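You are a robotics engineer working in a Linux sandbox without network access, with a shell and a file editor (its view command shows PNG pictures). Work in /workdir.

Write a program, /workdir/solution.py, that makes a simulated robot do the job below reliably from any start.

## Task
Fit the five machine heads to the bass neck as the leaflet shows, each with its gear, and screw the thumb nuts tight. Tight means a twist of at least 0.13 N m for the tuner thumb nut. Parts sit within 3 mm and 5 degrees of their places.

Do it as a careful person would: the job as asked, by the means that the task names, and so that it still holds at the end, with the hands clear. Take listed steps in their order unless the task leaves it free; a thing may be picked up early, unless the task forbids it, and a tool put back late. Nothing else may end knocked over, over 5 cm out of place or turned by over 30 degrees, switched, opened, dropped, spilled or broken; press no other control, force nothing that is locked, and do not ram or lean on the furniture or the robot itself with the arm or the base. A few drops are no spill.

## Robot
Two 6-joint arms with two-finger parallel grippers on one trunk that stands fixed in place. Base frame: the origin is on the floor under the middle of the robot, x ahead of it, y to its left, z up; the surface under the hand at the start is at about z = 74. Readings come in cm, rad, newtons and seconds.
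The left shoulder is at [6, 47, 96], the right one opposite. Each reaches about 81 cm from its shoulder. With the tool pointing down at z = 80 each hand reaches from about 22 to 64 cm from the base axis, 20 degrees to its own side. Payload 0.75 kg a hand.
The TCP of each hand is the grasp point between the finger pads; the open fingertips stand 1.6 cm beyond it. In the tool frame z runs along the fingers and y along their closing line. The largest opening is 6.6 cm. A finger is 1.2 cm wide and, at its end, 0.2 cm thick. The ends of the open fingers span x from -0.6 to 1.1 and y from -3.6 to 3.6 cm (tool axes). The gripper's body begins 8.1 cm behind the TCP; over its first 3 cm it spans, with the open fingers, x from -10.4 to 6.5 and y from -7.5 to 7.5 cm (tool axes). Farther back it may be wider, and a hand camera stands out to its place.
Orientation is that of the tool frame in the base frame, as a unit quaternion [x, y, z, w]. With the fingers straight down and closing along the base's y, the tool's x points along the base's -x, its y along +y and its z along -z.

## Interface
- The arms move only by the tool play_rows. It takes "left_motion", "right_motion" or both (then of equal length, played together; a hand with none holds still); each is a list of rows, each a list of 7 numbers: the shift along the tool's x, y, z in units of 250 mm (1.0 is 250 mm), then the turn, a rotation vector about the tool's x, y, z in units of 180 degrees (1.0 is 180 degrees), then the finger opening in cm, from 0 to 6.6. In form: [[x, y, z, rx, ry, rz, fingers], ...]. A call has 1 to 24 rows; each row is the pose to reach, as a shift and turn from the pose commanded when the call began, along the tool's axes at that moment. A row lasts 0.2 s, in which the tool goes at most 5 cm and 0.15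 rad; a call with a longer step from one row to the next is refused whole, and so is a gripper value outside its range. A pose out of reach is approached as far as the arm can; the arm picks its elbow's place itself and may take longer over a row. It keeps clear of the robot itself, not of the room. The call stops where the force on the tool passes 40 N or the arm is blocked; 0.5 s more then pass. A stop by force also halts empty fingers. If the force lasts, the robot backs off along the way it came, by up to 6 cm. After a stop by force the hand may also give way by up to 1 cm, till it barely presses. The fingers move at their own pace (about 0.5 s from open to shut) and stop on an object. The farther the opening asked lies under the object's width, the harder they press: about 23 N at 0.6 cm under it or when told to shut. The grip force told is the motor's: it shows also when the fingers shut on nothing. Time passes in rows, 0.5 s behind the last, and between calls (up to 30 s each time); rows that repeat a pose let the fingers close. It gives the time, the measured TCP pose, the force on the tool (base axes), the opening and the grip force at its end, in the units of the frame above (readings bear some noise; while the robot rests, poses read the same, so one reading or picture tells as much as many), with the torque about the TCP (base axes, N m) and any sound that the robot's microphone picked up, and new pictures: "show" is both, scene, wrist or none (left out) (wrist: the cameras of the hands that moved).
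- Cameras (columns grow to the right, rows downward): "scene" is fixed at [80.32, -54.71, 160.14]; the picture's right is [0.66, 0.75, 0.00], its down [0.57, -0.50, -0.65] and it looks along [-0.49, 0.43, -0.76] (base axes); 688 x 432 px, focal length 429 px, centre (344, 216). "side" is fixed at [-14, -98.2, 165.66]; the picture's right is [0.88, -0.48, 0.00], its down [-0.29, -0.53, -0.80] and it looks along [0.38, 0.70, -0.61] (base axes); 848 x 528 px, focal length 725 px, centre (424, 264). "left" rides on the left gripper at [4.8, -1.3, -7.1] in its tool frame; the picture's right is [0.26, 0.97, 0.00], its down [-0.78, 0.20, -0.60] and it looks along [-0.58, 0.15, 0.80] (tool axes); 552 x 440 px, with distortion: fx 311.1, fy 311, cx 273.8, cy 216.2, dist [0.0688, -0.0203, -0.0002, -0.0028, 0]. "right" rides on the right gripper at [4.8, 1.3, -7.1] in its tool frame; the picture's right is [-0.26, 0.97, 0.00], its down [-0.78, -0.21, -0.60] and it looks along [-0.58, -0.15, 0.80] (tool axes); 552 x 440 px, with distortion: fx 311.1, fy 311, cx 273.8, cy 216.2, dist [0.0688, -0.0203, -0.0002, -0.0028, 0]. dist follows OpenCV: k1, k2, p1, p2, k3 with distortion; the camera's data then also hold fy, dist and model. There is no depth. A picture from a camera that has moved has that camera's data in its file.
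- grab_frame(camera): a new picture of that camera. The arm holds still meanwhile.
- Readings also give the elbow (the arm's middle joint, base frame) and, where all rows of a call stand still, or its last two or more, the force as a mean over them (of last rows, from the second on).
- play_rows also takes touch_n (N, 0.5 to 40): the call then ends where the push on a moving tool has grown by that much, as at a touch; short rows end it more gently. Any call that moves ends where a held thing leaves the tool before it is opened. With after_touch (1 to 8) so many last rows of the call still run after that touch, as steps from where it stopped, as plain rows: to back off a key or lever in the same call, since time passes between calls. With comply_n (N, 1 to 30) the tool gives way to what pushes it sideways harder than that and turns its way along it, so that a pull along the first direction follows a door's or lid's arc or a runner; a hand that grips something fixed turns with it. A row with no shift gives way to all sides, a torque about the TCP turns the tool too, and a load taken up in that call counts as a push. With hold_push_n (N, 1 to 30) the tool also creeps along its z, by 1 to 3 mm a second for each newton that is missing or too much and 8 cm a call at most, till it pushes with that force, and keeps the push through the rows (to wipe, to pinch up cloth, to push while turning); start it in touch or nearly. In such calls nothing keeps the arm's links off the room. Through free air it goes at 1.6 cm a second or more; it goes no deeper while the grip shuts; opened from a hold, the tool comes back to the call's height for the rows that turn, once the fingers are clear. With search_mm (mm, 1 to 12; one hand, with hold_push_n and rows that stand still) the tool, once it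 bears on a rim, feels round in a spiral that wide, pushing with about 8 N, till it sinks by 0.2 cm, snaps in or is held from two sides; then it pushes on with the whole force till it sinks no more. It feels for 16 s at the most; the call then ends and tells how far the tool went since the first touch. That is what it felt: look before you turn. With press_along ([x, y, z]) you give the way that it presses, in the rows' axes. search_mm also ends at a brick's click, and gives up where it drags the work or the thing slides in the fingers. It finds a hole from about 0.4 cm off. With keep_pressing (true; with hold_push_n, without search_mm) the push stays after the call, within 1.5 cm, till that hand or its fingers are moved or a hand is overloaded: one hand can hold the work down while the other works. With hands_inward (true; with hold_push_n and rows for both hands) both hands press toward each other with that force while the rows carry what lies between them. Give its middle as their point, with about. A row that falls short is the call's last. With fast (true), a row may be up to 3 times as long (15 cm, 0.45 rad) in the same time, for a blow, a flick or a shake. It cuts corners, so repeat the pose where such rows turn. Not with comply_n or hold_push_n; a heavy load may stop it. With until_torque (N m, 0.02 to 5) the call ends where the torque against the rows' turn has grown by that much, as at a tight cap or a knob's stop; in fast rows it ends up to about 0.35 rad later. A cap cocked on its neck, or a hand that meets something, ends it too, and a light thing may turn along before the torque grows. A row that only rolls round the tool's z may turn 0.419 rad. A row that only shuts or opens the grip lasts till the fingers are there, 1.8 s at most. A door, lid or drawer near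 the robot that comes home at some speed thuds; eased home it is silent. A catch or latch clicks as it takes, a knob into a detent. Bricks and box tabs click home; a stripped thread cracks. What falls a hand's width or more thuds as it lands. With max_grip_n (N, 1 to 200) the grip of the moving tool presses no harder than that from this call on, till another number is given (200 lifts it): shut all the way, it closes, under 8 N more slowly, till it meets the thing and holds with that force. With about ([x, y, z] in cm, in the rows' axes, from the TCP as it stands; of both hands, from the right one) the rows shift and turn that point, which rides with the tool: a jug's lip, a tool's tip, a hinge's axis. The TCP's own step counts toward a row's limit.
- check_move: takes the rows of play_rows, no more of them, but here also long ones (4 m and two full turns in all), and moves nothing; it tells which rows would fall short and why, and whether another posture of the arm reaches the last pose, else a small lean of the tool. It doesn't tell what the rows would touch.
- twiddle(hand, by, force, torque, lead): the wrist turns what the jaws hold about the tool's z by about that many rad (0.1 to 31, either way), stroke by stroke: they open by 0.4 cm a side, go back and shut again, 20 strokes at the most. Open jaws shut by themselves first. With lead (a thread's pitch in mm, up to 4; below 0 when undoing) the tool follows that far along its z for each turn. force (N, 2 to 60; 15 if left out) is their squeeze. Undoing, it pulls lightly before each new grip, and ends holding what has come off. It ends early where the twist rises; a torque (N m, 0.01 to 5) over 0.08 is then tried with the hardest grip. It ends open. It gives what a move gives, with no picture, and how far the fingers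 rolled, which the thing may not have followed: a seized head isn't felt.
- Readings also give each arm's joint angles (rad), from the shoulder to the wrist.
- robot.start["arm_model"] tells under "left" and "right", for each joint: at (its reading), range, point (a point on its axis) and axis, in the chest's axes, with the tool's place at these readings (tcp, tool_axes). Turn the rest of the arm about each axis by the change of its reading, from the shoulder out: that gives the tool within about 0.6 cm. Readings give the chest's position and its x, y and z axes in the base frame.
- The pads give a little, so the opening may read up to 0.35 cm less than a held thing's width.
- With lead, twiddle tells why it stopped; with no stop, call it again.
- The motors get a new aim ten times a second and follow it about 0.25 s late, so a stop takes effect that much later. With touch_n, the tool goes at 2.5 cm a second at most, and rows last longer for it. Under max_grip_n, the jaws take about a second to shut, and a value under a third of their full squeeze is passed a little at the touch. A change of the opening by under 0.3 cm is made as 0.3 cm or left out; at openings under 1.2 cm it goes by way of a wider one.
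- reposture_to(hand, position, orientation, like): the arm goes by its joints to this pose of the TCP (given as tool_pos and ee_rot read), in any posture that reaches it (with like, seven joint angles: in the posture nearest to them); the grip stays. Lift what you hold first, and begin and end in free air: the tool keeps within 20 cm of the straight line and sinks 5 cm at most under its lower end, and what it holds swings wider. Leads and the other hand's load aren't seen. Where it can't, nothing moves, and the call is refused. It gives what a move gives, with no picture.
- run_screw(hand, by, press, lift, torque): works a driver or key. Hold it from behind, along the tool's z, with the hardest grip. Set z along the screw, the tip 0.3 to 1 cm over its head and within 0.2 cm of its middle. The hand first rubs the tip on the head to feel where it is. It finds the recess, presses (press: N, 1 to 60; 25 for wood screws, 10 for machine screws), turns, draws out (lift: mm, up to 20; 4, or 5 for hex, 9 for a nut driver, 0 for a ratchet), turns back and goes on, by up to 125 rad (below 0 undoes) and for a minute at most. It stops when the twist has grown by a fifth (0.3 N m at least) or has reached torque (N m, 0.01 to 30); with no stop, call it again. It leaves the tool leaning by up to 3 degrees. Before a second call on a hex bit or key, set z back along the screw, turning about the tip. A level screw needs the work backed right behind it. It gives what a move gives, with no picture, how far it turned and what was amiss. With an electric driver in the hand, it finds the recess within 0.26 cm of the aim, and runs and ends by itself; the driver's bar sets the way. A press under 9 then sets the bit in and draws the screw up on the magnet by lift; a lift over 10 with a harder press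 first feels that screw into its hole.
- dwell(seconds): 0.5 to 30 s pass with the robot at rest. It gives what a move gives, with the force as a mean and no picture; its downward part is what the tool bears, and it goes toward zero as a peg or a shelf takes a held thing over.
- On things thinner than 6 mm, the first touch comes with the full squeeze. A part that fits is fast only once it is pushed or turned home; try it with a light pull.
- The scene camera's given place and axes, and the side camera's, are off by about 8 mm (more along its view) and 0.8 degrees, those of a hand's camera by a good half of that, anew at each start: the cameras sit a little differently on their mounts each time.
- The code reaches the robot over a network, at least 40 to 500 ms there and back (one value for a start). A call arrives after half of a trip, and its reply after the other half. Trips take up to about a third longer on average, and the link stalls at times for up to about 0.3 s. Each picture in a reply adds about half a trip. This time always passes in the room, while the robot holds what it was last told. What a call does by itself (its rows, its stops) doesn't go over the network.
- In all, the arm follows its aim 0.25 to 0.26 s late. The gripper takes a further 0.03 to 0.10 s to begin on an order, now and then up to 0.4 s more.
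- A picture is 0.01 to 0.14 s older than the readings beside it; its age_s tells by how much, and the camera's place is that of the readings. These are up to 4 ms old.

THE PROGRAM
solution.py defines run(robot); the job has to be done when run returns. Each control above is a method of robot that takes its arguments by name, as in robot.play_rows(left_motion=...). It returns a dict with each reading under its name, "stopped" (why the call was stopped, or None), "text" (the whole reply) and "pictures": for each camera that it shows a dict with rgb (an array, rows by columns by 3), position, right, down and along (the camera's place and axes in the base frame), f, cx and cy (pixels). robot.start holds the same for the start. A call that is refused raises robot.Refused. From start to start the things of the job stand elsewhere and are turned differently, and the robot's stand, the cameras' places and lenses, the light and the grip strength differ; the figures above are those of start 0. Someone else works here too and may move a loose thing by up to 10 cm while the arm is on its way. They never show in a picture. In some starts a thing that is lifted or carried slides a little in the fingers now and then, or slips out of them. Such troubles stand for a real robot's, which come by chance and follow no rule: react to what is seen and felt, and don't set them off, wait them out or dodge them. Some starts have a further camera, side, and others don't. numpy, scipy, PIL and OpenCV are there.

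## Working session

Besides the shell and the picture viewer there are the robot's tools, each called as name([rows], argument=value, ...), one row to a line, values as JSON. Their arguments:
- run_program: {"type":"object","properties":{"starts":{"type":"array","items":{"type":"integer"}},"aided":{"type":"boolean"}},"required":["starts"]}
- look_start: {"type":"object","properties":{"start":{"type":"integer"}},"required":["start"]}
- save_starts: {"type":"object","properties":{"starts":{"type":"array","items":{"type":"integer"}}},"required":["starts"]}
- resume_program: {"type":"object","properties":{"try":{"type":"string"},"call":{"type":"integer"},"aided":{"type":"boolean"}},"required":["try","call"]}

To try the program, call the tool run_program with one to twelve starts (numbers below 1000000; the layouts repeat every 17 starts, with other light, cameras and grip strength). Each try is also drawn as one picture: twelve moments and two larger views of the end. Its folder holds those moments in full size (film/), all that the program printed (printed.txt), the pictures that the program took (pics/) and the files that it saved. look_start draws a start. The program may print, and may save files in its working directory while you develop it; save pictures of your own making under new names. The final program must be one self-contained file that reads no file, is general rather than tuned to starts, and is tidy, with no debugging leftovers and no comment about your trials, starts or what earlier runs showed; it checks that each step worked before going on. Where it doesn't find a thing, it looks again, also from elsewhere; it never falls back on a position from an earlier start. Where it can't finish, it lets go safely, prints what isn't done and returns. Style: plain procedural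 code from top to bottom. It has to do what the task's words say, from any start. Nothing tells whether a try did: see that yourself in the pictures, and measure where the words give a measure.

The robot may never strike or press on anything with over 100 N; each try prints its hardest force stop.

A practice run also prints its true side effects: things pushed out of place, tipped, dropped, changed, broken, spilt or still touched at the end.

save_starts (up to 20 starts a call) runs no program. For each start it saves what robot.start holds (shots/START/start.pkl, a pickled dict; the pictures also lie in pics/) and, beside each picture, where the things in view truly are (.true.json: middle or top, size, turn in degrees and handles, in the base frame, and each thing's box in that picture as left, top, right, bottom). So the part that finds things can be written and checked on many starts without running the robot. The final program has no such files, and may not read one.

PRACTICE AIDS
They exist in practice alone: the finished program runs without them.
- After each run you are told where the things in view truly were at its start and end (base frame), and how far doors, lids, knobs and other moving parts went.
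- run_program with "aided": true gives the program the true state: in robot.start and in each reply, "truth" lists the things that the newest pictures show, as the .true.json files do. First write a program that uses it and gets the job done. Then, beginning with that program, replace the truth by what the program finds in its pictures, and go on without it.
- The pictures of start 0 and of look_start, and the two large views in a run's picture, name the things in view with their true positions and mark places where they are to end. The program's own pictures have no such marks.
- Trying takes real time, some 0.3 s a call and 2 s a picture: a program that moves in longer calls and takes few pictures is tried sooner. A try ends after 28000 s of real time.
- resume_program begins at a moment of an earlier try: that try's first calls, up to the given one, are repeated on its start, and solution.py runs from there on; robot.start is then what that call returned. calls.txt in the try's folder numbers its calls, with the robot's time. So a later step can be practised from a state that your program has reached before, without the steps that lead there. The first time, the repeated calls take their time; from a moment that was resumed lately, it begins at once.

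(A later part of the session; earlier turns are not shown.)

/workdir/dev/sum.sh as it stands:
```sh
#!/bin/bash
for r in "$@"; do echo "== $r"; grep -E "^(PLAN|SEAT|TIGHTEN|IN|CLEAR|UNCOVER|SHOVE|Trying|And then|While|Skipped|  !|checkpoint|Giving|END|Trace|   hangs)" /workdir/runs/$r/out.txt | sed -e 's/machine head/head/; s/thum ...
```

```bash
cd /workdir && grep -n -B14 -A6 '  ! .*force on the tool' runs/055_start106/out.txt | cut -c1-200; dev/sum.sh 055_start106 | sed -n 1,90p | cut -c1-130
```

```text
251-457 t1139 l lower 2.63 got [-0.09 -0.06  2.59] at [ 1.83 22.21 83.04] F [ 1.2 -1.3  2.6] M [ 0.11  0.08 -0.05] w 3.03 g 30 
252-IN machine head after 0 [-0.09 -0.06  2.59]
253-458 t1141 l lower 1.70 got [-0.13  0.    1.79] at [ 1.79 22.28 82.24] F [-1.4  1.2  1.9] M [ 0.   -0.06 -0.1 ] w 3.03 g 30 
254-459 t1143 l lower 0.90 got [-0.11  0.01  0.88] at [ 1.83 22.28 81.33] F [-8.4  3.7  1.8] M [0.03 0.1  0.02] w 3.03 g 30 
255-460 t1145 l lower 0.04 got [-0.01 -0.03  0.34] at [ 1.91 22.24 80.8 ] F [0.3 1.9 7.2] M [ 0.09  0.28 -0.08] w 3.03 g 30 
256-SEAT machine head 4 [-0.06 -0.04  0.1 ] [ 0.9 -0.8  0.4] q 0.89
257-checkpoint brass0_0 call 466 clock 1159.2
258-Trying again: no hand can get hold of the gear
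259-checkpoint brass0_1 call 473 clock 1174.9
260-PLAN 479 t1193 gear 0 left rim 35.0 [-6.2 -3.5 76.1] tilt 0.0 [ 6.2 17.3 80.2] 0.4 q 0.71
261-   last look q 0.79 [-0.05 -0.11  0.  ] 0.0
262-   last look q 0.86 [0.02 0.01 0.  ] 0.0
263-491 t1221 l at part at [-6.61 -2.73 77.63] F [  9.4 -15.2  -6.7] M [-0.07 -0.08  0.09] w 3.63 g 0 miss [-0.01 -0.07  0.08] [-0.1  0.2 -0.1] 
264-492 t1223 l shut at [-6.54 -2.58 77.63] F [ 11.2 -16.8   0.4] M [ 0.15  0.05 -0.07] w 2.41 g 30 miss [0.06 0.08 0.08] [-0.1  0.  -0.1] 
265:  ! 493 play_rows left joints allow a turn about the tool's z of: [5.76, -0.349] | stops so far: 1, the hardest at 40 N | stopped in row 5 (left hand): the force on the tool passed its limit at 40
266-Trying again: the left hand was stopped: stopped in row 5 (left hand): the force on the tool passed its limit at 40 N (the readings are from after the stop); the commanded pose is now the measured
267-checkpoint brass0_2 call 495 clock 1228.8
268-Trying again: no hand can get hold of the gear
269-checkpoint brass0_3 call 504 clock 1255.5
270-PLAN 511 t1277 gear 0 right rim 0.0 [-6.2 -9.1 76. ] tilt 0.0 [-13.5  -2.   75.3] 0.72 q 0.75
271-   last look q 0.64 [-0.05  0.02  0.  ] 0.0
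== 055_start106
checkpoint over call 74 clock 189.5
checkpoint metal0_0 call 74 clock 189.5
PLAN 80 t236 head 0 left stud -10 [-17. 19.5 77.7] tilt 59 [ 6.1 17.4 79.2] 2.56 q 0.76
Trying again: the head sits too crooked in the fingers
checkpoint metal0_1 call 101 clock 287.1
PLAN 107 t304 head 0 left stud and worm -20 [ 6.5 40.1 78.5] tilt 3 [ 6.1 17.4 79.2] 0.12 q 0.86
IN head after 0 [ 0.13 -0.01 2.68]
SEAT head 0 [ 0.14 -0.07 0.1 ] [0.2 0.8 0.8] q 0.84
checkpoint metal1_0 call 142 clock 389.7
PLAN 148 t407 head 1 left stud -35 [-11.3 29.3 77.7] tilt 59 [ 6.1 11.6 79.2] 3.03 q 0.73
Trying again: the head sits too crooked in the fingers
checkpoint metal1_1 call 170 clock 461.6
PLAN 176 t481 head 1 left stud 35 [-13.7 47.4 77.7] tilt 56 [ 6.1 11.6 79.2] 2.28 q 0.85
Trying again: the head doesn't go in
checkpoint metal1_2 call 284 clock 679.2
Trying again: no head lies where one was seen
checkpoint metal1_3 call 291 clock 699.6
PLAN 299 t734 head 1 right stud 41 [-7.2 11.5 77.8] tilt 56 [ 6.1 11.6 79.2] 2.27 q 0.82
IN head after 0 [ 0.02 -0.02 2.64]
SEAT head 1 [0.06 0.01 0.03] [ 0.9 -0.2 0.4] q 0.88
checkpoint metal2_0 call 329 clock 802.5
PLAN 336 t826 head 2 left plate 28 [-13.4 29.5 77.7] tilt 57 [ 2. 9.6 79.6] 0.93 q 0.78
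IN head after 0 [-0.1 0.02 2.75]
SEAT head 2 [-0.05 -0.03 0.15] [-0.1 -0.7 -0.4] q 0.88
checkpoint metal3_0 call 364 clock 892.4
PLAN 371 t914 head 3 left plate 10 [10.3 54.1 76.9] tilt 29 [ 1.9 15.4 79.6] 0.27 q 0.82
IN head after 0 [-0.06 -0.03 2.39]
SEAT head 3 [-0.05 0.04 0.1 ] [-1.2 -2.1 0. ] q 0.83
checkpoint metal4_0 call 401 clock 979.3
PLAN 435 t1090 head 4 left plate 28 [-17. 38. 77.6] tilt 60 [ 1.9 21.2 79.6] 0.64 q 0.85
IN head after 0 [-0.09 -0.06 2.59]
SEAT head 4 [-0.06 -0.04 0.1 ] [ 0.9 -0.8 0.4] q 0.89
checkpoint brass0_0 call 466 clock 1159.2
Trying again: no hand can get hold of the gear
checkpoint brass0_1 call 473 clock 1174.9
PLAN 479 t1193 gear 0 left rim 35 [-6.2 -3.5 76.1] tilt 0 [ 6.2 17.3 80.2] 0.4 q 0.71
 ! 493 play_rows left joints allow a turn about the tool's z of: [5.76, -0.349] | stops so far: 1, the hardest at 40 N | stopped i
Trying again: the left hand was stopped: stopped in row 5 (left hand): the force on the tool passed its limit at 40 N (the reading
checkpoint brass0_2 call 495 clock 1228.8
Trying again: no hand can get hold of the gear
checkpoint brass0_3 call 504 clock 1255.5
PLAN 511 t1277 gear 0 right rim 0 [-6.2 -9.1 76. ] tilt 0 [-13.5 -2. 75.3] 0.72 q 0.75
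PLAN 534 t1326 gear 0 left rim -20 [-13.3 -2.2 75.3] tilt 0 [ 6.2 17.3 80.2] 0.13 q 0.71
IN gear after 0 [-0.02 -0.07 -0.08]
SEAT gear 0 [-0.18 0.18 0.16] [ 5.7 -0.9 -0.3] q 0.60
checkpoint brass1_0 call 567 clock 1398.2
PLAN 576 t1429 gear 1 right rim 41 [ -6.2 -14.7 76. ] tilt 0 [ 6.2 11.6 80.2] 0.5 q 0.70
IN gear after 0 [-0.06 0.07 0.01]
SEAT gear 1 [-0.06 -0.01 0.06] [ 0.8 0.6 -0.4] q 0.71
checkpoint brass2_0 call 605 clock 1490.9
PLAN 612 t1515 gear 2 right rim 28 [-6.2 -3.4 76.1] tilt 0 [ 1.9 9.6 80.2] 0.24 q 0.70
IN gear after 0 [-0.06 0.03 -0.03]
SEAT gear 2 [ 0.13 -0.06 0.14] [-6. -1.2 -0.7] q 0.70
checkpoint brass3_0 call 644 clock 1580.2
Trying again: no hand can get hold of the gear
checkpoint brass3_1 call 651 clock 1599.7
PLAN 657 t1620 gear 3 right rim -41 [ -6.2 -25.9 76. ] tilt 0 [ 1.9 15.4 80.2] 0.51 q 0.82
IN gear after 0 [-0.03 -0.03 0.01]
SEAT gear 3 [ 0.03 -0.02 0.09] [-4.8 1. -0.5] q 0.81
checkpoint brass4_0 call 686 clock 1684.8
PLAN 718 t1780 gear 4 right rim 20 [ -6.2 -20.3 76. ] tilt 0 [-13.5 16. 75.3] 0.72 q 0.79
PLAN 745 t1860 gear 4 left rim 0 [-13.2 16. 75.4] tilt 0 [ 1.9 21.2 80.2] 0 q 0.84
IN gear after 0 [-0.15 0. -0.15]
SEAT gear 4 [ 0.05 -0.05 0.12] [-1.6 1.6 0.8] q 0.65
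checkpoint black0_0 call 775 clock 1920.9
PLAN 783 t1947 nut 0 left rim -20 [-7.2 2.4 75.3] tilt 0 [ 6.2 17.3 80.6] 0.13 q 0.82
 hangs? down 0.62 up 0.61 by 0.70
IN nut after 0 [ 0.05 -0.08 -0.37]
SEAT nut 0 [-0.07 0.2 0.68] [ 0.2 -1.1 0.7] q 0.71
checkpoint black0_1 call 825 clock 2055.6
TIGHTEN 825 t2056 0 left lean -20 half 0.79 cost 0.07
SEAT nut 0 [-0.07 -0.06 0.02] [0.5 0.6 0.4] q 0.70
checkpoint black1_0 call 915 clock 2349.5
PLAN 922 t2374 nut 1 left rim -35 [-13.8 8.4 75.5] tilt 0 [ 6.2 11.6 80.6] 0.39 q 0.84
 hangs? down 0.61 up 0.47 by 0.78
 hangs? down 0.62 up 0.27 by 0.87
IN nut after 1 [-0.03 -0.09 -0.13]
SEAT nut 1 [-0. 0.18 0.71] [-0.1 -0.7 0.3] q 0.72
checkpoint black1_1 call 968 clock 2485.4
TIGHTEN 968 t2485 1 left lean -35 half 0.79 cost 0.21
SEAT nut 1 [-0.08 -0.14 0.28] [-6.6 0.6 -0.1] q 0.73
checkpoint black2_0 call 1059 clock 2784.5
PLAN 1069 t2817 nut 2 right rim -35 [-0.4 -7.4 75.3] tilt 0 [ 1.9 9.6 80.6] 0.57 q 0.88
 hangs? down 0.57 up 0.10 by 0.81
IN nut after 0 [ 0.03 0.02 -0.04]
SEAT nut 2 [ 0.13 -0.12 0.35] [0.6 0.1 0. ] q 0.69
checkpoint black2_1 call 1111 clock 2920.2
TIGHTEN 1111 t2920 2 left lean -28 half 0.79 cost 0.12
SEAT nut 2 [ 0.21 -0.14 0.06] [-1.4 -0. -0.8] q 0.73
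```

```bash
cd /workdir && ls && wc -l src/*.py && cat src/30_camera.py
```

```text
dev
exp
old
pics
runs
shots
solution.py
src
start0
v
   104 src/10_math.py
   173 src/20_arm.py
    80 src/30_camera.py
   229 src/35_room.py
   119 src/40_holes.py
    95 src/45_survey.py
   184 src/50_shapes.py
   287 src/55_find.py
   228 src/60_grasps.py
   279 src/65_handle.py
    92 src/70_screw.py
   335 src/80_job.py
  2205 total
# ---------------------------------------------------------------- pictures

def nominal_mount(hand):
    s = SIDE[hand]
    axes = [[-s * 0.2563, -0.776, -0.5766], [0.9666, -s * 0.2056, -s * 0.1527], [0, -0.5966, 0.8026]]
    return pose(Rotation.from_matrix(axes).as_matrix(), [4.8, 1.3 * s, -7.05])


MOUNT = {hand: nominal_mount(hand) for hand in SIDE}
MAT_TINT = (0.65, -0.08)


def tints(rgb):
    """How much redder and how much bluer than green each pixel is."""
    level = np.log(rgb.astype(np.float32) + 6)
    return level[..., 0] - level[..., 1], level[..., 2] - level[..., 1]


def as_view(hand, picture):
    """A hand camera's picture together with the joint readings that belong to it."""
    arm = job.arm[hand]
    axes = Rotation.from_matrix(np.stack([picture[k] for k in ("right", "down", "along")], 1)).as_matrix()
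    q = reading(hand, pose(axes @ MOUNT[hand][:3, :3].T, arm.read[:3, 3]))
    K = np.array([[picture["f"], 0, picture["cx"]], [0, picture["fy"], picture["cy"]], [0, 0, 1]])
    rgb = np.asarray(picture["rgb"], np.uint8)
    red, blue = tints(cv2.resize(rgb, None, fx=0.2, fy=0.2, interpolation=cv2.INTER_AREA))
    mat = (red > 0.4) & (abs(blue) < 0.22)
    if mat.mean() > 0.1:
        arm.casts.append([np.median(red[mat]) - MAT_TINT[0], 0, np.median(blue[mat]) - MAT_TINT[1]])
    return SimpleNamespace(hand=hand, q=q, width=arm.width, K=K, dist=np.array(picture["dist"], float), rgb=rgb,
                           maps={}, gains=np.exp(-np.median(arm.casts[-15:], 0)).astype(np.float32),
                           other=(job.arm[OTHER[hand]].q, job.arm[OTHER[hand]].width))


def snap(hand, opening=None):
    play(hand, [job.arm[hand].aim], opening, show="wrist")
    return as_view(hand, job.reply["pictures"][hand])


def mount(hand, calibration=None):
    c = job.arm[hand].calibration if calibration is None else calibration
    return nudged(MOUNT[hand], c[6:12])


def camera(view, calibration=None):
    return true_pose(view.hand, view.q, calibration) @ mount(view.hand, calibration)


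def project(view, points):
    """Pixels of points given in the camera's frame."""
    depth = np.maximum(points[..., 2], 0.3)
    x, y = points[..., 0] / depth, points[..., 1] / depth
    k1, k2, p1, p2 = view.dist[:4]
    r = np.minimum(x * x + y * y, 2.0)
    g = 1 + k1 * r + k2 * r * r
    flat = np.stack([x * g + 2 * p1 * x * y + p2 * (r + 2 * x * x), y * g + p1 * (r + 2 * y * y) + 2 * p2 * x * y], -1)
    return flat * np.diag(view.K)[:2] + view.K[:2, 2]


def on_level(view, C, pixels, z):
    """Where the rays through these pixels meet the level z."""
    flat = cv2.undistortPoints(np.asarray(pixels, float).reshape(-1, 1, 2), view.K, view.dist)[:, 0]
    rays = np.c_[flat, np.ones(len(flat))] @ C[:3, :3].T
    return C[:3, 3] + rays * ((z - C[2, 3]) / np.minimum(rays[:, 2], -0.02))[:, None]


def in_frame(view, pixels, margin=3):
    return ((pixels > margin) & (pixels < np.array(view.rgb.shape[1::-1]) - 1 - margin)).all(-1)


def sample(image, pixels):
    pixels = pixels.astype(np.float32)
    return cv2.remap(image, pixels[..., 0], pixels[..., 1], cv2.INTER_LINEAR, borderMode=cv2.BORDER_REPLICATE)


def circle(radius, n, z=0.0):
    a = np.arange(n) * 2 * np.pi / n
    return np.stack([radius * np.cos(a), radius * np.sin(a), np.full(n, z)], 1)
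```

```bash
cd /workdir && cat src/35_room.py
```

```text
# ---------------------------------------------------------------- keeping clear

def box(low, high):
    low, high = np.array(low, float), np.array(high, float)
    return SimpleNamespace(T=pose(p=(low + high) / 2), half=(high - low) / 2, round=False)


def rod(start, end, radius):
    start, end = np.array(start, float), np.array(end, float)
    R = Rotation.align_vectors([end - start], [UP])[0].as_matrix()
    half = np.array([radius, radius, norm(end - start) / 2])
    return SimpleNamespace(T=pose(R, (start + end) / 2), half=half, round=True)


def plank(start, end, width, low, high):
    """A level box on the left of the line from start to end."""
    along = end - start
    frame = pose(rot_z(np.arctan2(along[1], along[0])), [*start, 0])
    return placed(frame, [box([0, 0, low], [norm(along), width, high])])[0]


def placed(T, solids):
    return [SimpleNamespace(T=T @ s.T, half=s.half, round=s.round) for s in solids]


def shrunk(solids, by):
    return [SimpleNamespace(T=s.T, half=np.maximum(s.half - by, np.minimum(s.half, 0.2)), round=s.round)
            for s in solids]


def distance(solids, points, enough=6.0):
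    """How far each point is from the nearest solid, up to enough; below zero inside one."""
    flat = np.ascontiguousarray(points.reshape(-1, 3).T, np.float32)
    least = np.full(flat.shape[1], enough, np.float32)
    lowest, highest = flat.min(1, initial=1e6), flat.max(1, initial=-1e6)
    for s in solids:
        R, middle, half = (v.astype(np.float32) for v in (s.T[:3, :3], s.T[:3, 3], s.half))
        reach = abs(R) @ half + np.float32(enough)
        low, high = middle - reach, middle + reach
        if (low < highest).all() and (high > lowest).all():
            near = np.flatnonzero(((flat > low[:, None]) & (flat < high[:, None])).all(0))
            x, y, z = abs(R.T @ (flat[:, near] - middle[:, None]))
            x, y = (np.hypot(x, y) - half[0], -enough) if s.round else (x - half[0], y - half[1])
            z = z - half[2]
            outside = np.sqrt(np.maximum(x, 0) ** 2 + np.maximum(y, 0) ** 2 + np.maximum(z, 0) ** 2)
            least[near] = np.minimum(least[near], outside + np.minimum(np.maximum(np.maximum(x, y), z), 0))
    return least.reshape(points.shape[:-1])


TABLE_TOP, MAT_TOP, RACK_TOP, NECK_TOP = 74.0, 75.3, 78.7, 79.2
PEGS = [np.array([-6.2, -3.5 - 5.6 * k, 76.1]) for k in range(5)]
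BENCH = [box([-20.5, -200, 50], [200, 200, TABLE_TOP]), box([-17, -53, 60], [17, 53, MAT_TOP])]
HEADSTOCK_EDGE = np.array([(6.3, 3), (8.3, 7.3), (8.5, 17), (7.5, 22.5), (4.6, 26.2),
                           (1.5, 26.2), (-0.2, 23.5), (-0.3, 16), (-1, 8.3), (1.6, 3)])
NECK = [rod([3.95 + side * heel, -50, z], [3.95 + side * top, 4, z], radius)
        for side in (-1, 1) for heel, top, z, radius in [(2.65, 1.35, 77.8, 0.9), (1.3, 0.5, 78.15, 1.1)]]
NECK += [box([0.3, -1.5, 75], [7.6, 1.5, 78.1]), box([-1, -47, 75], [9, -41, 78.2])]   # the two rests
NECK += [box([1.6, 3, 77.6], [6.3, 23.6, NECK_TOP])]
NECK += [plank(start, end, 2.6, 77.6, NECK_TOP) for start, end in zip(HEADSTOCK_EDGE, HEADSTOCK_EDGE[1:])]
RACKS = [box([-6.1, 38.6, 75], [-1.9, 51.3, RACK_TOP]), box([9.9, 31.4, 75], [14.1, 51.3, RACK_TOP])]
LEAFLET, CLOTH = box([18, -25, 74], [45, 25, 100]), box([19, 25, 74], [45, 70, 80])
WOOD = BENCH[1:] + NECK + RACKS
GROUND = BENCH + NECK + RACKS + [rod(peg - UP, peg + 0.3 * UP, 0.6) for peg in PEGS]
FURNITURE = GROUND + [LEAFLET, CLOTH]
STAND = [box([-30, -70, 0], [16, 70, 89.3]), rod([0, 0, 89], [0, 0, 180], 7)] + [   # the robot's own, in the base frame
    rod(shoulder(hand) - 8 * UP, shoulder(hand) + 4 * UP, 9) for hand in SIDE]
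CLUTTER = box([-22, -60, 74], [18, 70, 81.8])   # all that may lie on the bench
WAYS_OUT = [(0, 0), (3, 0), (6, 0), (6, 4), (10, 0), (10, 6), (15, 4), (15, 12), (5, 15), (22, 12)]   # up, and back

# A finger in the tool's frame, from its tip back: z, least x, greatest x, thickness.
FINGER = np.array([[1.62, -0.12, 0.9, 0.17], [0, -0.8, 1.35, 0.68], [-2, -1.55, 1.95, 1.45],
                   [-4, -2.3, 2.55, 2.1], [-5.4, -2.7, 3.3, 2.25], [-6.3, -2.5, 3.1, 2.25]])
LEVELS = np.array([1.62, 1.1, 0.5, -0.2, -1, -2, -3, -4, -5.4, -6.3])
# The fingers' rail, the camera, the motor's housing and the wrist.
BODY = [box([-3.5, -7.6, -9.5], [2.7, 7.6, -7.3]), box([2.7, -2.5, -9], [6.7, 2.5, -6.6]),
        box([-11, -2.5, -13.7], [-3.5, 2.5, -9.3]), box([-4, -4, -22], [4, 4, -9.5])]


def corners(xs, ys, zs):
    return np.array([[x, y, z] for x in xs for y in ys for z in zs], float)


def skin(solids, spacing):
    """Points on the surface of these solids."""
    points = []
    for s in solids:
        grid = corners(*[np.linspace(-1, 1, int(2 * half / spacing) + 2) for half in s.half])
        grid = grid[abs(grid).max(1) == 1]
        if s.round:
            grid[:, :2] *= (abs(grid[:, :2]).max(1) / (norm(grid[:, :2], axis=1) + 1e-9))[:, None]
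        points.append(apply(s.T, grid * s.half))
    return np.vstack(points)


BODY_POINTS = np.vstack([skin(BODY[:3], 2.3), skin(BODY[3:], 6)])


def finger(side, opening, levels=LEVELS):
    rows = np.stack([np.interp(-levels, -FINGER[:, 0], column) for column in FINGER.T], 1)
    return np.array([[low + (high - low) * x, side * (opening / 2 + y * thick), z]
                     for z, low, high, thick in rows for x in (0, 0.5, 1) for y in (0, 1)])


BETWEEN_FINGERS = finger(1, 0, np.arange(-1.5, -6.4, -0.8))[::2]


def gripper_points(opening):
    return np.vstack([finger(-1, opening), finger(1, opening), BODY_POINTS])


def hand_points(hand, opening):
    """Points on the gripper and on what it holds."""
    arm = job.arm[hand]
    held = [apply(arm.hold, skin(arm.part.shape.solids, 1.0))] if arm.part else []
    return np.vstack([gripper_points(opening)] + held)


def gripper_solids(opening):
    rings = [finger(side, opening).reshape(len(LEVELS), -1, 3) for side in (-1, 1)]
    return BODY + [box(f[k:k + 2].min((0, 1)), f[k:k + 2].max((0, 1))) for f in rings for k in range(len(LEVELS) - 1)]


def arm_solids(hand):
    arm = job.arm[hand]
    start, _, elbow, wrist = links(hand, arm.q + arm.calibration[:6])[1][:4] - arm.calibration[12:15] + [0, 0, 1e-6]
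    held = placed(arm.hold, arm.part.shape.solids) if arm.part else []
    return [rod(start, elbow, 4.5), rod(elbow, wrist, 4.5)] + placed(tool(hand), gripper_solids(arm.width) + held)


def solids_of(parts):
    return [solid for part in parts for solid in placed(part.T, part.shape.solids)]


def part_solids(but=None):
    """The parts that no hand holds."""
    return solids_of([p for p in job.parts if p is not but and all(p is not arm.part for arm in job.arm.values())])


def obstacles(but=None):
    board = np.mean([arm.calibration[12:15] for arm in job.arm.values()], 0)
    return FURNITURE + placed(pose(p=-board), STAND) + part_solids(but)


def room(poses, points, solids, enough=3.0):
    """For each tool pose, how much room these points of the tool have, up to enough; those farther back need more."""
    places = points @ np.swapaxes(poses[:, :3, :3], 1, 2) + poses[:, None, :3, 3]
    return (distance(solids, places, enough + 1.2) - 0.08 * np.clip(1.62 - points[:, 2], 0, 15)).min(1, initial=enough)


def joint_way(a, b):
    n = int(abs(b - a).max() / 0.05) + 1
    return a + (b - a) * (np.arange(1, n + 1) / n)[:, None]


def thinned(hand, path):
    """As few of these joint readings as the longest row allows."""
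    kept, poses, last, q = [], [forward(hand, q) for q in path], job.arm[hand].read, job.arm[hand].q
    for k, T in enumerate(poses[:-1]):
        if max(*gap(last, poses[k + 1]) / np.array([4.2, 0.125]), *abs(path[k + 1] - q) / 0.25) > 1:
            kept.append(path[k])
            last, q = T, path[k]
    return kept + [path[-1]]


def way_out(hand, q, rise, back):
    """Joint readings from q upward, and then back toward the shoulder."""
    T = true_pose(hand, q)
    home = unit((shoulder(hand) - forward(hand, q)[:3, 3]) * [1, 1, 0])
    shares = np.linspace(0, 1, int(rise + back) + 1)[1:, None]
    offsets = rise * np.sqrt(shares) * UP + back * shares ** 2 * home
    return np.vstack([q] + [joints_for(hand, shifted(T, by)) for by in offsets])


def raised(q, angle):
    """Joint readings from q on, with the shoulder alone lifting the arm."""
    return q - np.arange(0, angle, 0.015)[:, None] * [0, 1, 0, 0, 0, 0]


def workable(path):
    return slack(path).min() >= min(slack(path[0]) - 0.01, 0) and abs(np.diff(path, axis=0)).max(initial=0) < 0.6


def travel(hand, goal, opening=None):
    """Go to the goal, over whatever lies between."""
    arm = job.arm[hand]
    points, near = hand_points(hand, max(arm.width, opening or 0)), obstacles() + arm_solids(OTHER[hand])
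    need = min(1.0, *room(np.array([tool(hand), goal]), points, near) - 0.15)
    clutter = [CLUTTER] if gap(tool(hand), goal)[0] > 8 else []

    def free(path, solids, least):
        return room(np.array([true_pose(hand, q) for q in path]), points, solids).min() > least

    outs = []
    for q in (arm.q, joints_for(hand, goal)):
        ways = [way_out(hand, q, rise, back) for rise, back in WAYS_OUT] + [raised(q, angle) for angle in (0.2, 0.35)]
        outs.append([way for way in ways if workable(way) and free(way[-1:], clutter, 0.5)])
    for first, last in sorted(((a, b) for a in outs[0] for b in outs[1]), key=lambda pair: len(pair[0]) + len(pair[1])):
        across = joint_way(first[-1], last[-1])
        path = np.vstack([first[1:], across, last[-2::-1]])
        if free(across[::2], clutter, 0.5) and free(path, near, need):
            return follow(hand, thinned(hand, path), opening)
    raise Trouble("no free way for the %s hand" % hand)


def withdraw(hand):
    """Get the hand out of a tight spot by the short way that leaves it the most room; after a stop, by another."""
    arm, tried = job.arm[hand], []
    for _ in range(3):
        T, points, near = tool(hand), hand_points(hand, arm.width), obstacles() + arm_solids(OTHER[hand])
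        home = unit((shoulder(hand) - arm.read[:3, 3]) * [1, 1, 0])
        ways = [joints_for(hand, np.array([shifted(T, by * unit(direction)) for by in np.arange(0, 5, 0.6)]))
                for direction in (UP, -T[:3, 2], UP - T[:3, 2], UP + home)] + [raised(arm.q, 0.1)]
        merits = [room(np.array([true_pose(hand, q) for q in way]), points, near, 1.0).mean()
                  if workable(way) and k not in tried else -np.inf for k, way in enumerate(ways)]
        tried.append(int(np.argmax(merits)))
        try:
            return follow(hand, ways[tried[-1]][1:])
        except Trouble as trouble:
            print("While drawing back:", trouble)
    raise Trouble("the %s hand is stuck" % hand)


def park(hand):
    s = SIDE[hand]
    goal = true_pose(hand, inverse(hand, pose(rot_z(s * 0.3) @ DOWN, [27, -s * 42, 100])))
    if gap(tool(hand), goal)[0] > 3:
        travel(hand, goal)
```

```bash
cd /workdir && cat src/80_job.py src/70_screw.py
```

```text
# ---------------------------------------------------------------- the job

# Height over the headstock at which each part ends, and at which the fingers bring it.
HEAD.level, HEAD.release, HEAD.insert = 0.0, 0.0, insert_head
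GEAR.level, GEAR.release, GEAR.insert = 0.17, 1.0, insert_gear
NUT.level, NUT.release, NUT.insert = 0.87, 1.36, insert_nut


def seat_pose(shape, seat, height):
    base = shifted(SEATS[seat], job.neck) if shape is HEAD else pose(p=[*fitted(HEAD, seat).T[:2, 3], NECK_TOP])
    return shifted(base, height * UP)


def sits(part, seat, height):
    """Whether a part is on this seat, and at most this much higher than it is to end."""
    goal = seat_pose(part.shape, seat, part.shape.level)
    off = middle_of(part) - apply(goal, part.shape.middle)
    square = gap(part.T, goal)[1] < 0.12 if part.shape is HEAD else abs(part.T[2, 2]) > 0.95
    return square and norm(off[:2]) < 0.45 and -0.4 < off[2] < height


def take_as_fitted(part, seat):
    goal = seat_pose(part.shape, seat, part.shape.level)
    yaw = turn_of(inv(goal) @ part.T)[2]
    part.T = pose(goal[:3, :3] @ rot_z(yaw), [*part.T[:2, 3], goal[2, 3]]) if part.shape is HEAD else goal
    part.seat = seat


def check_seat(part, seat, hand, height):
    """Look from two sides, or more if in doubt, whether a part is on its seat, at most this much too high."""
    shape, goal, views = part.shape, seat_pose(part.shape, seat, part.shape.level), []
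    spread = [0.3, 0.3, 0.5] + 3 * [0.05 if shape is HEAD else 0.02]
    for _ in range(3):
        views = look(hand, apply(goal, shape.middle), 16 if shape is HEAD else 13, 2, earlier=views)
        T, quality = refit(part, views, spread, (10, 8, 6, 4, 3, 2), shifted(goal, 0.25 * UP))
        [keep(v, 'seat', H=T, shape=shape.look) for v in views[-2:]]; print('SEAT', shape.name, seat, (T - goal)[:3, 3].round(2), np.degrees(turn_of(inv(goal) @ T)).round(1), 'q %.2f' % quality)  # DEV
        if quality > 0.45 and (shape is not GEAR or shows_brass(views, goal)):
            part.T = T
            if sits(part, seat, height):
                return True
    return False


def shows_brass(views, T):
    """Whether any picture shows brass without glare where a gear would be at this pose."""
    pixels = [likeness(view, "matt brass")[silhouette(view, M @ T, GEAR) > hidden(view)] for view, M in on_board(views)]
    return any(like.sum() > 0.12 * len(like) for like in pixels)


def lay_aside(hand):
    """Put the held part down on the mat: as it can rest there if the hand can manage that, or else as it hangs."""
    arm, part = job.arm[hand], job.arm[hand].part
    try:
        lift(hand, pose(p=NECK_TOP * UP), part.shape.release + part.shape.rise)
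    except Trouble:
        withdraw(hand)
    bearing = np.arctan2(*(arm.read[:3, 3] - shoulder(hand))[1::-1])
    hanging = [axes_for(lean, bearing, bearing + roll) @ arm.hold[:3, :3]
               for lean in (0.1, 0.45) for roll in (-1, 0, 1)]
    for rests, height in [(part.shape.rests, 0.2), (hanging, 0.2), (hanging, 1.5)]:
        places = shifted(resting_places(part, rests), height * UP)
        costs, poses = easiest(part.shape, [(hand, actual_grasp(hand))], places, obstacles(), 3)
        if np.isfinite(costs).any():
            break
    else:
        raise Trouble("there is no place to lay the %s down" % part.shape.name)
    travel(hand, shifted(poses[costs.argmin(), 0], 3 * UP) @ inv(arm.hold))
    try:
        lower(hand, poses[costs.argmin(), 0], 0.0, 0, 0.4)
    finally:
        let_go(hand)


def free_hands():
    """After a mishap: lay down what a hand still holds, look for what it has lost, and draw the hands back."""
    for hand, arm in job.arm.items():
        if arm.part and arm.opening == 0 and set_fingers(hand, 0) > arm.part.shape.thinnest:
            lay_aside(hand)
        lost, arm.part = arm.part, None
        below = np.array([*apply(tool(hand), TIP)[:2], MAT_TOP + 2])
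        forget([lost])
        if room(tool(hand)[None], gripper_points(arm.width), obstacles())[0] < 1:
            set_fingers(hand, min(max(arm.opening, arm.width + 1), WIDE))
            withdraw(hand)
        if lost:
            list_parts(look(hand, below, 25, 3), lost.shape, below[:2] - 13, below[:2] + 13)


def recover(trouble):
    print("Trying again:", trouble)
    if not isinstance(trouble, Trouble): print('BUG', __import__('traceback').format_exc())  # DEV
    for _ in range(5):
        try:
            return free_hands()
        except MISHAPS as further:
            print("And then:", further)
            if not isinstance(further, Trouble): print('BUG', __import__('traceback').format_exc())  # DEV
    raise Trouble("the hands can't be freed")


def reach_cost(part, solids):
    return pick_costs(part, all_choices(part.shape), solids)[0].min()


def paddle_poses(nut, way):
    """Poses of a machine head in which its paddle hangs behind the nut, with its face toward it."""
    facing = [np.stack([-UP, np.cross(z, -UP), z], 1) for z in (way, -way)]
    middles = [middle_of(nut) - 1.6 * way + 1.45 * UP + aside * np.cross(way, UP) for aside in (-0.35, 0.35)]
    spins = SPINS[np.r_[-6:7:2], :3, :3]
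    return [pose(R, middle - R @ PADDLE) for middle in middles for face in facing for R in face @ spins]


def plan_shove(nut, later):
    """The machine head, the grasp, the head's pose and the shift that best push a nut to where a hand can take it."""
    choices, heads, best = all_choices(HEAD), loose(HEAD), (np.inf, None, None, None)
    picks = [pick_costs(head, choices, obstacles(head))[0] + 3 * (1 - head.quality) for head in heads]
    solids, body = obstacles(nut), skin(HEAD.solids, 0.7)
    for way, length in ((way, length) for way in circle(1, 16) for length in (5, 8, 11)):
        shifts = np.linspace(0, length, length + 1)[:, None] * way
        if distance(solids[len(BENCH):], middle_of(nut) + shifts[2:]).min() < 1.3:
            continue
        there = reach_cost(SimpleNamespace(shape=NUT, T=shifted(nut.T, shifts[-1])), solids + later) + 0.05 * length
        swept = np.vstack([shifts, UP, 2 * UP, 3 * UP])[:, None]
        starts = np.array([T for T in paddle_poses(nut, way)
                           if there < best[0] and distance(solids[len(BENCH):], apply(T, body) + swept).min() > 0.4])
        if len(starts) and heads:
            costs = [easiest(HEAD, choices, shifted(starts, by), solids, 3)[0] for by in shifts[[0, length // 2, -1]]]
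            total = there + np.max(costs, 0) + np.array(picks)[:, None]
            head, start, k = np.unravel_index(total.argmin(), total.shape)
            if total.min() < best[0]:
                step = SimpleNamespace(hand=choices[k][0], grasp=choices[k][1], end=starts[start])
                best = total.min(), heads[head], step, shifts[-1]
    if np.isinf(best[0]):
        raise Trouble("the thumb nut can't be pushed anywhere")
    print('SHOVE', job.robot.n, best[0], best[2].hand, best[2].grasp.name, middle_of(best[1]).round(1), best[2].end[:3, 3].round(1), best[3].round(1))  # DEV
    return best[1:]


def shove(nut, later):
    """Push a nut that no hand can get at over the mat, with the paddle of a machine head."""
    head, step, shift = plan_shove(nut, later)
    inspect(head)
    step.start = head.T
    if np.isinf(pick_costs(head, [(step.hand, step.grasp)], obstacles(head))[0][0]):
        raise Trouble("the machine head lies otherwise than it seemed")
    pick(head, step)
    carry(step.hand, step.end, 3)
    for share, height in (0, 1), (0, 0), (0.5, 0), (1, 0), (0.9, 3):
        lower(step.hand, shifted(step.end, share * shift), height)
        keep(snap(step.hand), 'shove', held=job.arm[step.hand].hold, shape='metal')  # DEV
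    nut.T = shifted(nut.T, shift - 0.55 * unit(shift))
    lay_aside(step.hand)


def set_aside(part):
    """Move a part to a free place on the mat."""
    step = plan(part, None)
    part.seat = None
    pick(part, step)
    put_down(step.hand, step.end)


def free_parts(shape):
    """Move the gears or nuts that are out of reach, and those that the fitted machine heads would put out of reach."""
    later = [solid for seat in SEATS for solid in placed(seat, HEAD.solids)]
    for attempt in range(6):
        if attempt % 2 == 0 and len(loose(shape)) < missing(shape):
            survey([shape])
        for part in loose(shape):
            now, then = reach_cost(part, FURNITURE), reach_cost(part, FURNITURE + later)
            if then >= max(now + 0.3, 1.2) and middle_of(part)[2] < NECK_TOP:
                print('CLEAR?', middle_of(part).round(1), now, then)  # DEV
                try:
                    inspect(part)
                    if shape is NUT and np.isinf(reach_cost(part, FURNITURE)):
                        shove(part, later)
                    else:
                        set_aside(part)
                    inspect(part)
                except MISHAPS as trouble:
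                    recover(trouble)


def in_the_way(part):
    """The seats without a nut whose machine heads must come off to take a part from the mat, or to push a nut with."""
    if part.shape is HEAD or middle_of(part)[2] > NECK_TOP - 1 or reach_cost(part, obstacles(part)) < 2:
        return []
    heads = {seat: fitted(HEAD, seat) for seat in range(len(SEATS))}
    apart = {seat: norm(apply(heads[seat].T, PADDLE) - middle_of(part)) for seat in heads if not fitted(NUT, seat)}
    bare = sorted(apart, key=apart.get)
    costs = [reach_cost(part, FURNITURE + solids_of([heads[seat] for seat in heads if seat not in bare[:count]]))
             for count in range(4)]
    for count in (1, 2, 3):
        if costs[count] < min(costs[0] - 0.3, 2 + count):
            return bare[:count]
    if part.shape is NUT and np.isinf(costs[0]):
        return bare[:1] + [seat for seat in bare[1:2] if apart[seat] < 8]
    return []


def uncover(part, seats):
    """Take the gears, by their upper half, and the machine heads off these seats. Then move the part out of the way."""
    job.undone, part.tries = job.undone + 1, 0
    for shape, higher in (GEAR, 0.25), (HEAD, 0.0):
        for other in filter(None, [fitted(shape, seat) for seat in seats]):
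            print('UNCOVER', job.robot.n, other.shape.name, other.seat)  # DEV
            other.T = shifted(other.T, higher * UP)
            set_aside(other)
            inspect(other)
    free_parts(part.shape)


def bring(part, seat):
    """Take a loose part to a seat, by way of the mat if it needs another grasp."""
    shape = part.shape
    for _ in range(5):
        inspect(part)
        for free in range(len(SEATS)):
            if not fitted(shape, free) and sits(part, free, 0.25 if shape is not NUT else 0.75):
                return take_as_fitted(part, free)
        seats = in_the_way(part) if job.undone < 5 else []
        if seats:
            return uncover(part, seats)
        step = plan(part, seat_pose(shape, seat, shape.release))
        print('PLAN', job.robot.n, 't%.0f' % job.reply['clock'], shape.name, seat, step.hand, step.grasp.name, np.degrees(np.arcsin(step.grasp.T[2, 0] if step.grasp.name != 'post' else 0)).round(), step.start[:3, 3].round(1), 'tilt', np.degrees(np.arccos(step.start[2, 2].clip(-1, 1))).round(), step.end[:3, 3].round(1), step.cost.round(2), 'q %.2f' % part.quality)  # DEV
        pick(part, step)
        if step.last:
            shape.insert(step.hand, step.end, seat)
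            if not check_seat(part, seat, step.hand, 0.25 if shape is HEAD else 0.75):
                raise Trouble("the %s doesn't sit right" % shape.name)
            return take_as_fitted(part, seat)
        put_down(step.hand, step.end)


def urgency(part, seat):
    """Near parts come first and those that gave trouble last, but one that is in the way on the seat before all."""
    return -1 if norm(middle_of(part) - SEATS[seat][:3, 3]) < 3 else norm(middle_of(part) - HEADSTOCK) + 15 * part.tries


def fit_part(shape, seat, attempt):
    """Try to get a part onto a seat. A lost nut is looked for early, while the machine heads can still come off."""
    if all(part.tries > 2 for part in loose(shape)) or shape is NUT and attempt < 3 and len(loose(NUT)) < missing(NUT):
        survey([shape])
    if loose(shape):
        part = min(loose(shape), key=lambda p: urgency(p, seat))
        part.tries += 1
        bring(part, seat)


def finish_nut(seat):
    """Screw the nut on a seat tight. If that fails, see whether it is still on its stud."""
    nut = fitted(NUT, seat)
    try:
        if check_seat(nut, seat, tighten(nut, seat), 0.28):
            take_as_fitted(nut, seat)
            return job.tight.add(seat)
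    except Trouble as trouble:
        recover(trouble)
    if not check_seat(nut, seat, nearer_hand(middle_of(nut)), 0.75):
        nut.seat = None


def to_do():
    """The steps that remain, in the leaflet's order, each as a shape and a seat."""
    return [(shape, seat) for shape in (HEAD, GEAR, NUT) for seat in range(len(SEATS))
            if (seat not in job.tight if shape is NUT else not fitted(shape, seat))]


def begin(robot):
    job.robot, job.random = robot, np.random.default_rng(0)
    job.parts, job.failed, job.tight, job.neck = [], [], set(), np.zeros(3)
    job.surveys = job.undone = 0
    job.arm = {hand: SimpleNamespace(calibration=np.r_[np.zeros(12), SEARCH_FROM, np.zeros(3)], views=[],
                                     information=np.diag(CALIBRATION_SPREAD ** -2.0), casts=[np.zeros(3)],
                                     opening=WIDE, way=np.zeros(6), bias=np.zeros(6), part=None, hold=None)
               for hand in SIDE}
    note(robot.start)
    for arm in job.arm.values():
        arm.aim = arm.read


def get_ready():
    """Calibrate both arms on the board and list the parts."""
    for hand in 2 * list(SIDE):
        if not job.arm[hand].views:
            park(OTHER[hand])
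            if find_board(hand):
                calibrate_arm(hand)
    if not all(arm.views for arm in job.arm.values()):
        raise Trouble("the cameras don't find the headstock")
    survey([HEAD, GEAR, NUT])
    for a in job.arm.values(): a.views = a.views[:1]  # DEV
    [print(p.shape.name, middle_of(p).round(1), round(p.quality, 2)) for p in job.parts]  # DEV


def assemble():
    attempts = Counter()
    while to_do():
        shape, seat = to_do()[0]
        checkpoint('%s%d_%d' % (shape.look, seat, attempts[shape.name, seat]))  # DEV
        attempts[shape.name, seat] += 1
        if attempts[shape.name, seat] > 24:
            raise Trouble("the %s for hole %d can't be fitted" % (shape.name, seat + 1))
        try:
            if fitted(shape, seat):
                finish_nut(seat)
            else:
                fit_part(shape, seat, attempts[shape.name, seat])
        except MISHAPS as trouble:
            recover(trouble)


def run(robot):
    begin(robot)
    try:
        get_ready()
        checkpoint('over')  # DEV
        free_parts(NUT)
        assemble()
    except MISHAPS as trouble:
        print("Giving up:", trouble)
        if not isinstance(trouble, Trouble): print('BUG', __import__('traceback').format_exc())  # DEV
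    for step in (free_hands, lambda: park("left"), lambda: park("right")):
        try:
            step()
        except MISHAPS as trouble:
            print("While clearing the hands:", trouble)
    for seat in range(len(SEATS)):
        lacking = ["no " + shape.name for shape in (HEAD, GEAR, NUT) if not fitted(shape, seat)]
        if seat not in job.tight:
            print("Not done at hole %d: %s" % (seat + 1, ", ".join(lacking) or "the thumb nut isn't tight"))
    if not to_do():
        print("All five machine heads are on, each with its gear and a tight thumb nut.")


# ---------------------------------------------------------------- screwing a thumb nut

FLAT = np.pi / 4      # a nut has eight flats and settles between the fingers on a pair of them
RUN = 42              # flats by which a nut surely runs free from the tip of the stud
GRIP_LEVEL = 1.05     # the fingers work as on a nut this far over the headstock
PRESS = 0.15          # and aim this much lower while they turn it


def swing(hand, midway, grasp, angle, height=0.0, opening=None, learn=0.0):
    """Turn the hand about the upright axis of a nut, to an angle from midway."""
    now = turn_of(inv(midway) @ tool(hand) @ inv(grasp.T))[2]
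    angles = np.linspace(now, angle, int(abs(angle - now) / 0.135) + 2)[1:]
    poses = np.array([shifted(midway, height * UP) @ pose(rot_z(a)) for a in angles]) @ grasp.T
    follow(hand, joints_for(hand, poses), opening, learn)


def stroke(hand, midway, grasp, half, steps, grip=True):
    """Go back with open fingers, grip the nut and turn it on by steps. Gives the twist and the opening after each."""
    arm, felt = job.arm[hand], []
    swing(hand, midway, grasp, half, 0, grasp.opening, 0.5)
    for angle in np.linspace(half, -half, steps + 1)[1:]:
        swing(hand, midway, grasp, angle, -PRESS * grip, 0 if grip else None)
        felt.append((arm.moment[2], arm.width))
        aside = (tool(hand) @ inv(grasp.T) - midway)[:3, 3]
        print('   stroke %d %s a %.2f Mz %.2f w %.2f g %.0f F %s at %s %s' % (job.robot.n, 'grip' if grip else 'idle', angle, arm.moment[2], arm.width, job.reply[hand + '_grip_force'], arm.force, aside.round(2), said()[:200] if 'heard' in said() or 'crack' in said() else ''))  # DEV
        if arm.width < 1.2:
            raise Trouble("the thumb nut isn't between the fingers")
        if norm(aside[:2]) > 0.4 or grip and aside[2] > 0.2:
            break
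    return np.array(felt).T


def insert_nut(hand, place, seat):
    """Set the nut on the tip of the stud, turn it back until its thread can take, and give it a first turn."""
    arm, grasp, nut = job.arm[hand], job.arm[hand].grasp, job.arm[hand].part
    half = strokes([(hand, grasp)], place, obstacles())[2][0]
    place = over_stud(hand, place, seat)
    beside = shifted(place, 0.55 * tool(hand)[:3, 1] * [1, 1, 0])
    rim = touch_down(hand, beside, 0.14, 0.14)
    if comes_off(hand, seat):
        feel_in(hand, place, seat, rim, 0.085)
    midway, as_held = pose(place[:3, :3], held_pose(hand)[:3, 3]), actual_grasp(hand)
    nut.T, nut.flats, nut.firm, arm.part = held_pose(hand), round(2 * half / FLAT), 0, None
    swing(hand, midway, as_held, half, -PRESS)
    swing(hand, midway, as_held, -half, -PRESS - 0.05)
    tell(hand, 'first turn, half %.2f rim %.2f' % (half, rim))  # DEV
    midway[2, 3] = NECK_TOP + GRIP_LEVEL + 0.2
    while nut.flats < 8:
        stroke(hand, midway, grasp, half, 1)
        nut.flats += round(2 * half / FLAT)
    set_fingers(hand, grasp.opening)
    move(hand, backed(tool(hand), 3), 0.6)


def tighten(nut, seat):
    """Run a nut down its stud, then on by short strokes till the hardest grip slips over its corners.

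    Gives the hand that did it.
    """
    choices, place = all_choices(NUT), pose(p=[*fitted(HEAD, seat).T[:2, 3], NECK_TOP + GRIP_LEVEL])
    costs, middles, halves = strokes(choices, shifted(place, 0.2 * UP), obstacles(nut))
    k = np.argmin(costs + [0.5 * nut.worked.count(choice) for choice in range(len(costs))])
    if np.isinf(costs[k]):
        raise Trouble("no hand can turn the thumb nut")
    (hand, grasp), midway, half = choices[k], shifted(middles[k], -0.2 * UP), halves[k]
    print('TIGHTEN', job.robot.n, 't%.0f' % job.reply['clock'], seat, hand, 'lean', np.degrees(np.arcsin(grasp.T[2, 0])).round(), 'half %.2f cost %.2f' % (half, costs[k]))  # DEV
    nut.worked.append(k)
    park(OTHER[hand])
    travel(hand, backed(midway @ grasp.T, 3), grasp.opening)
    move(hand, backed(midway @ grasp.T, 2.2), 0.5)
    midway[:2, 3] = find_stud(snap(hand), seat)[:2]
    for back in (1.2, 0.5, 0.0):
        move(hand, backed(midway @ grasp.T, back), 0.4)
    idle = stroke(hand, midway, grasp, half, 1, False)[0, 0]
    while nut.flats < RUN:
        nut.flats += round(2 * half / FLAT) if stroke(hand, midway, grasp, half, 1)[0, 0] < idle + 0.17 else RUN
    half = min(half, 5 * NOTCH)
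    idle = np.median(stroke(hand, midway, grasp, half, 3, False)[0])
    for _ in range(120):
        twists, widths = stroke(hand, midway, grasp, half, 3)
        slipped = twists.max() > idle + 0.1 and (np.ptp(widths) > 0.04 or len(widths) < 3)
        nut.firm = nut.firm + 1 if slipped else max(nut.firm - 1, 0)
        print('   firm', nut.firm)  # DEV
        if nut.firm >= 3:
            break
    set_fingers(hand, grasp.opening)
    move(hand, backed(tool(hand), 3), 0.6)
    if nut.firm < 3:
        raise Trouble("the thumb nut doesn't get tight")
    return hand
```

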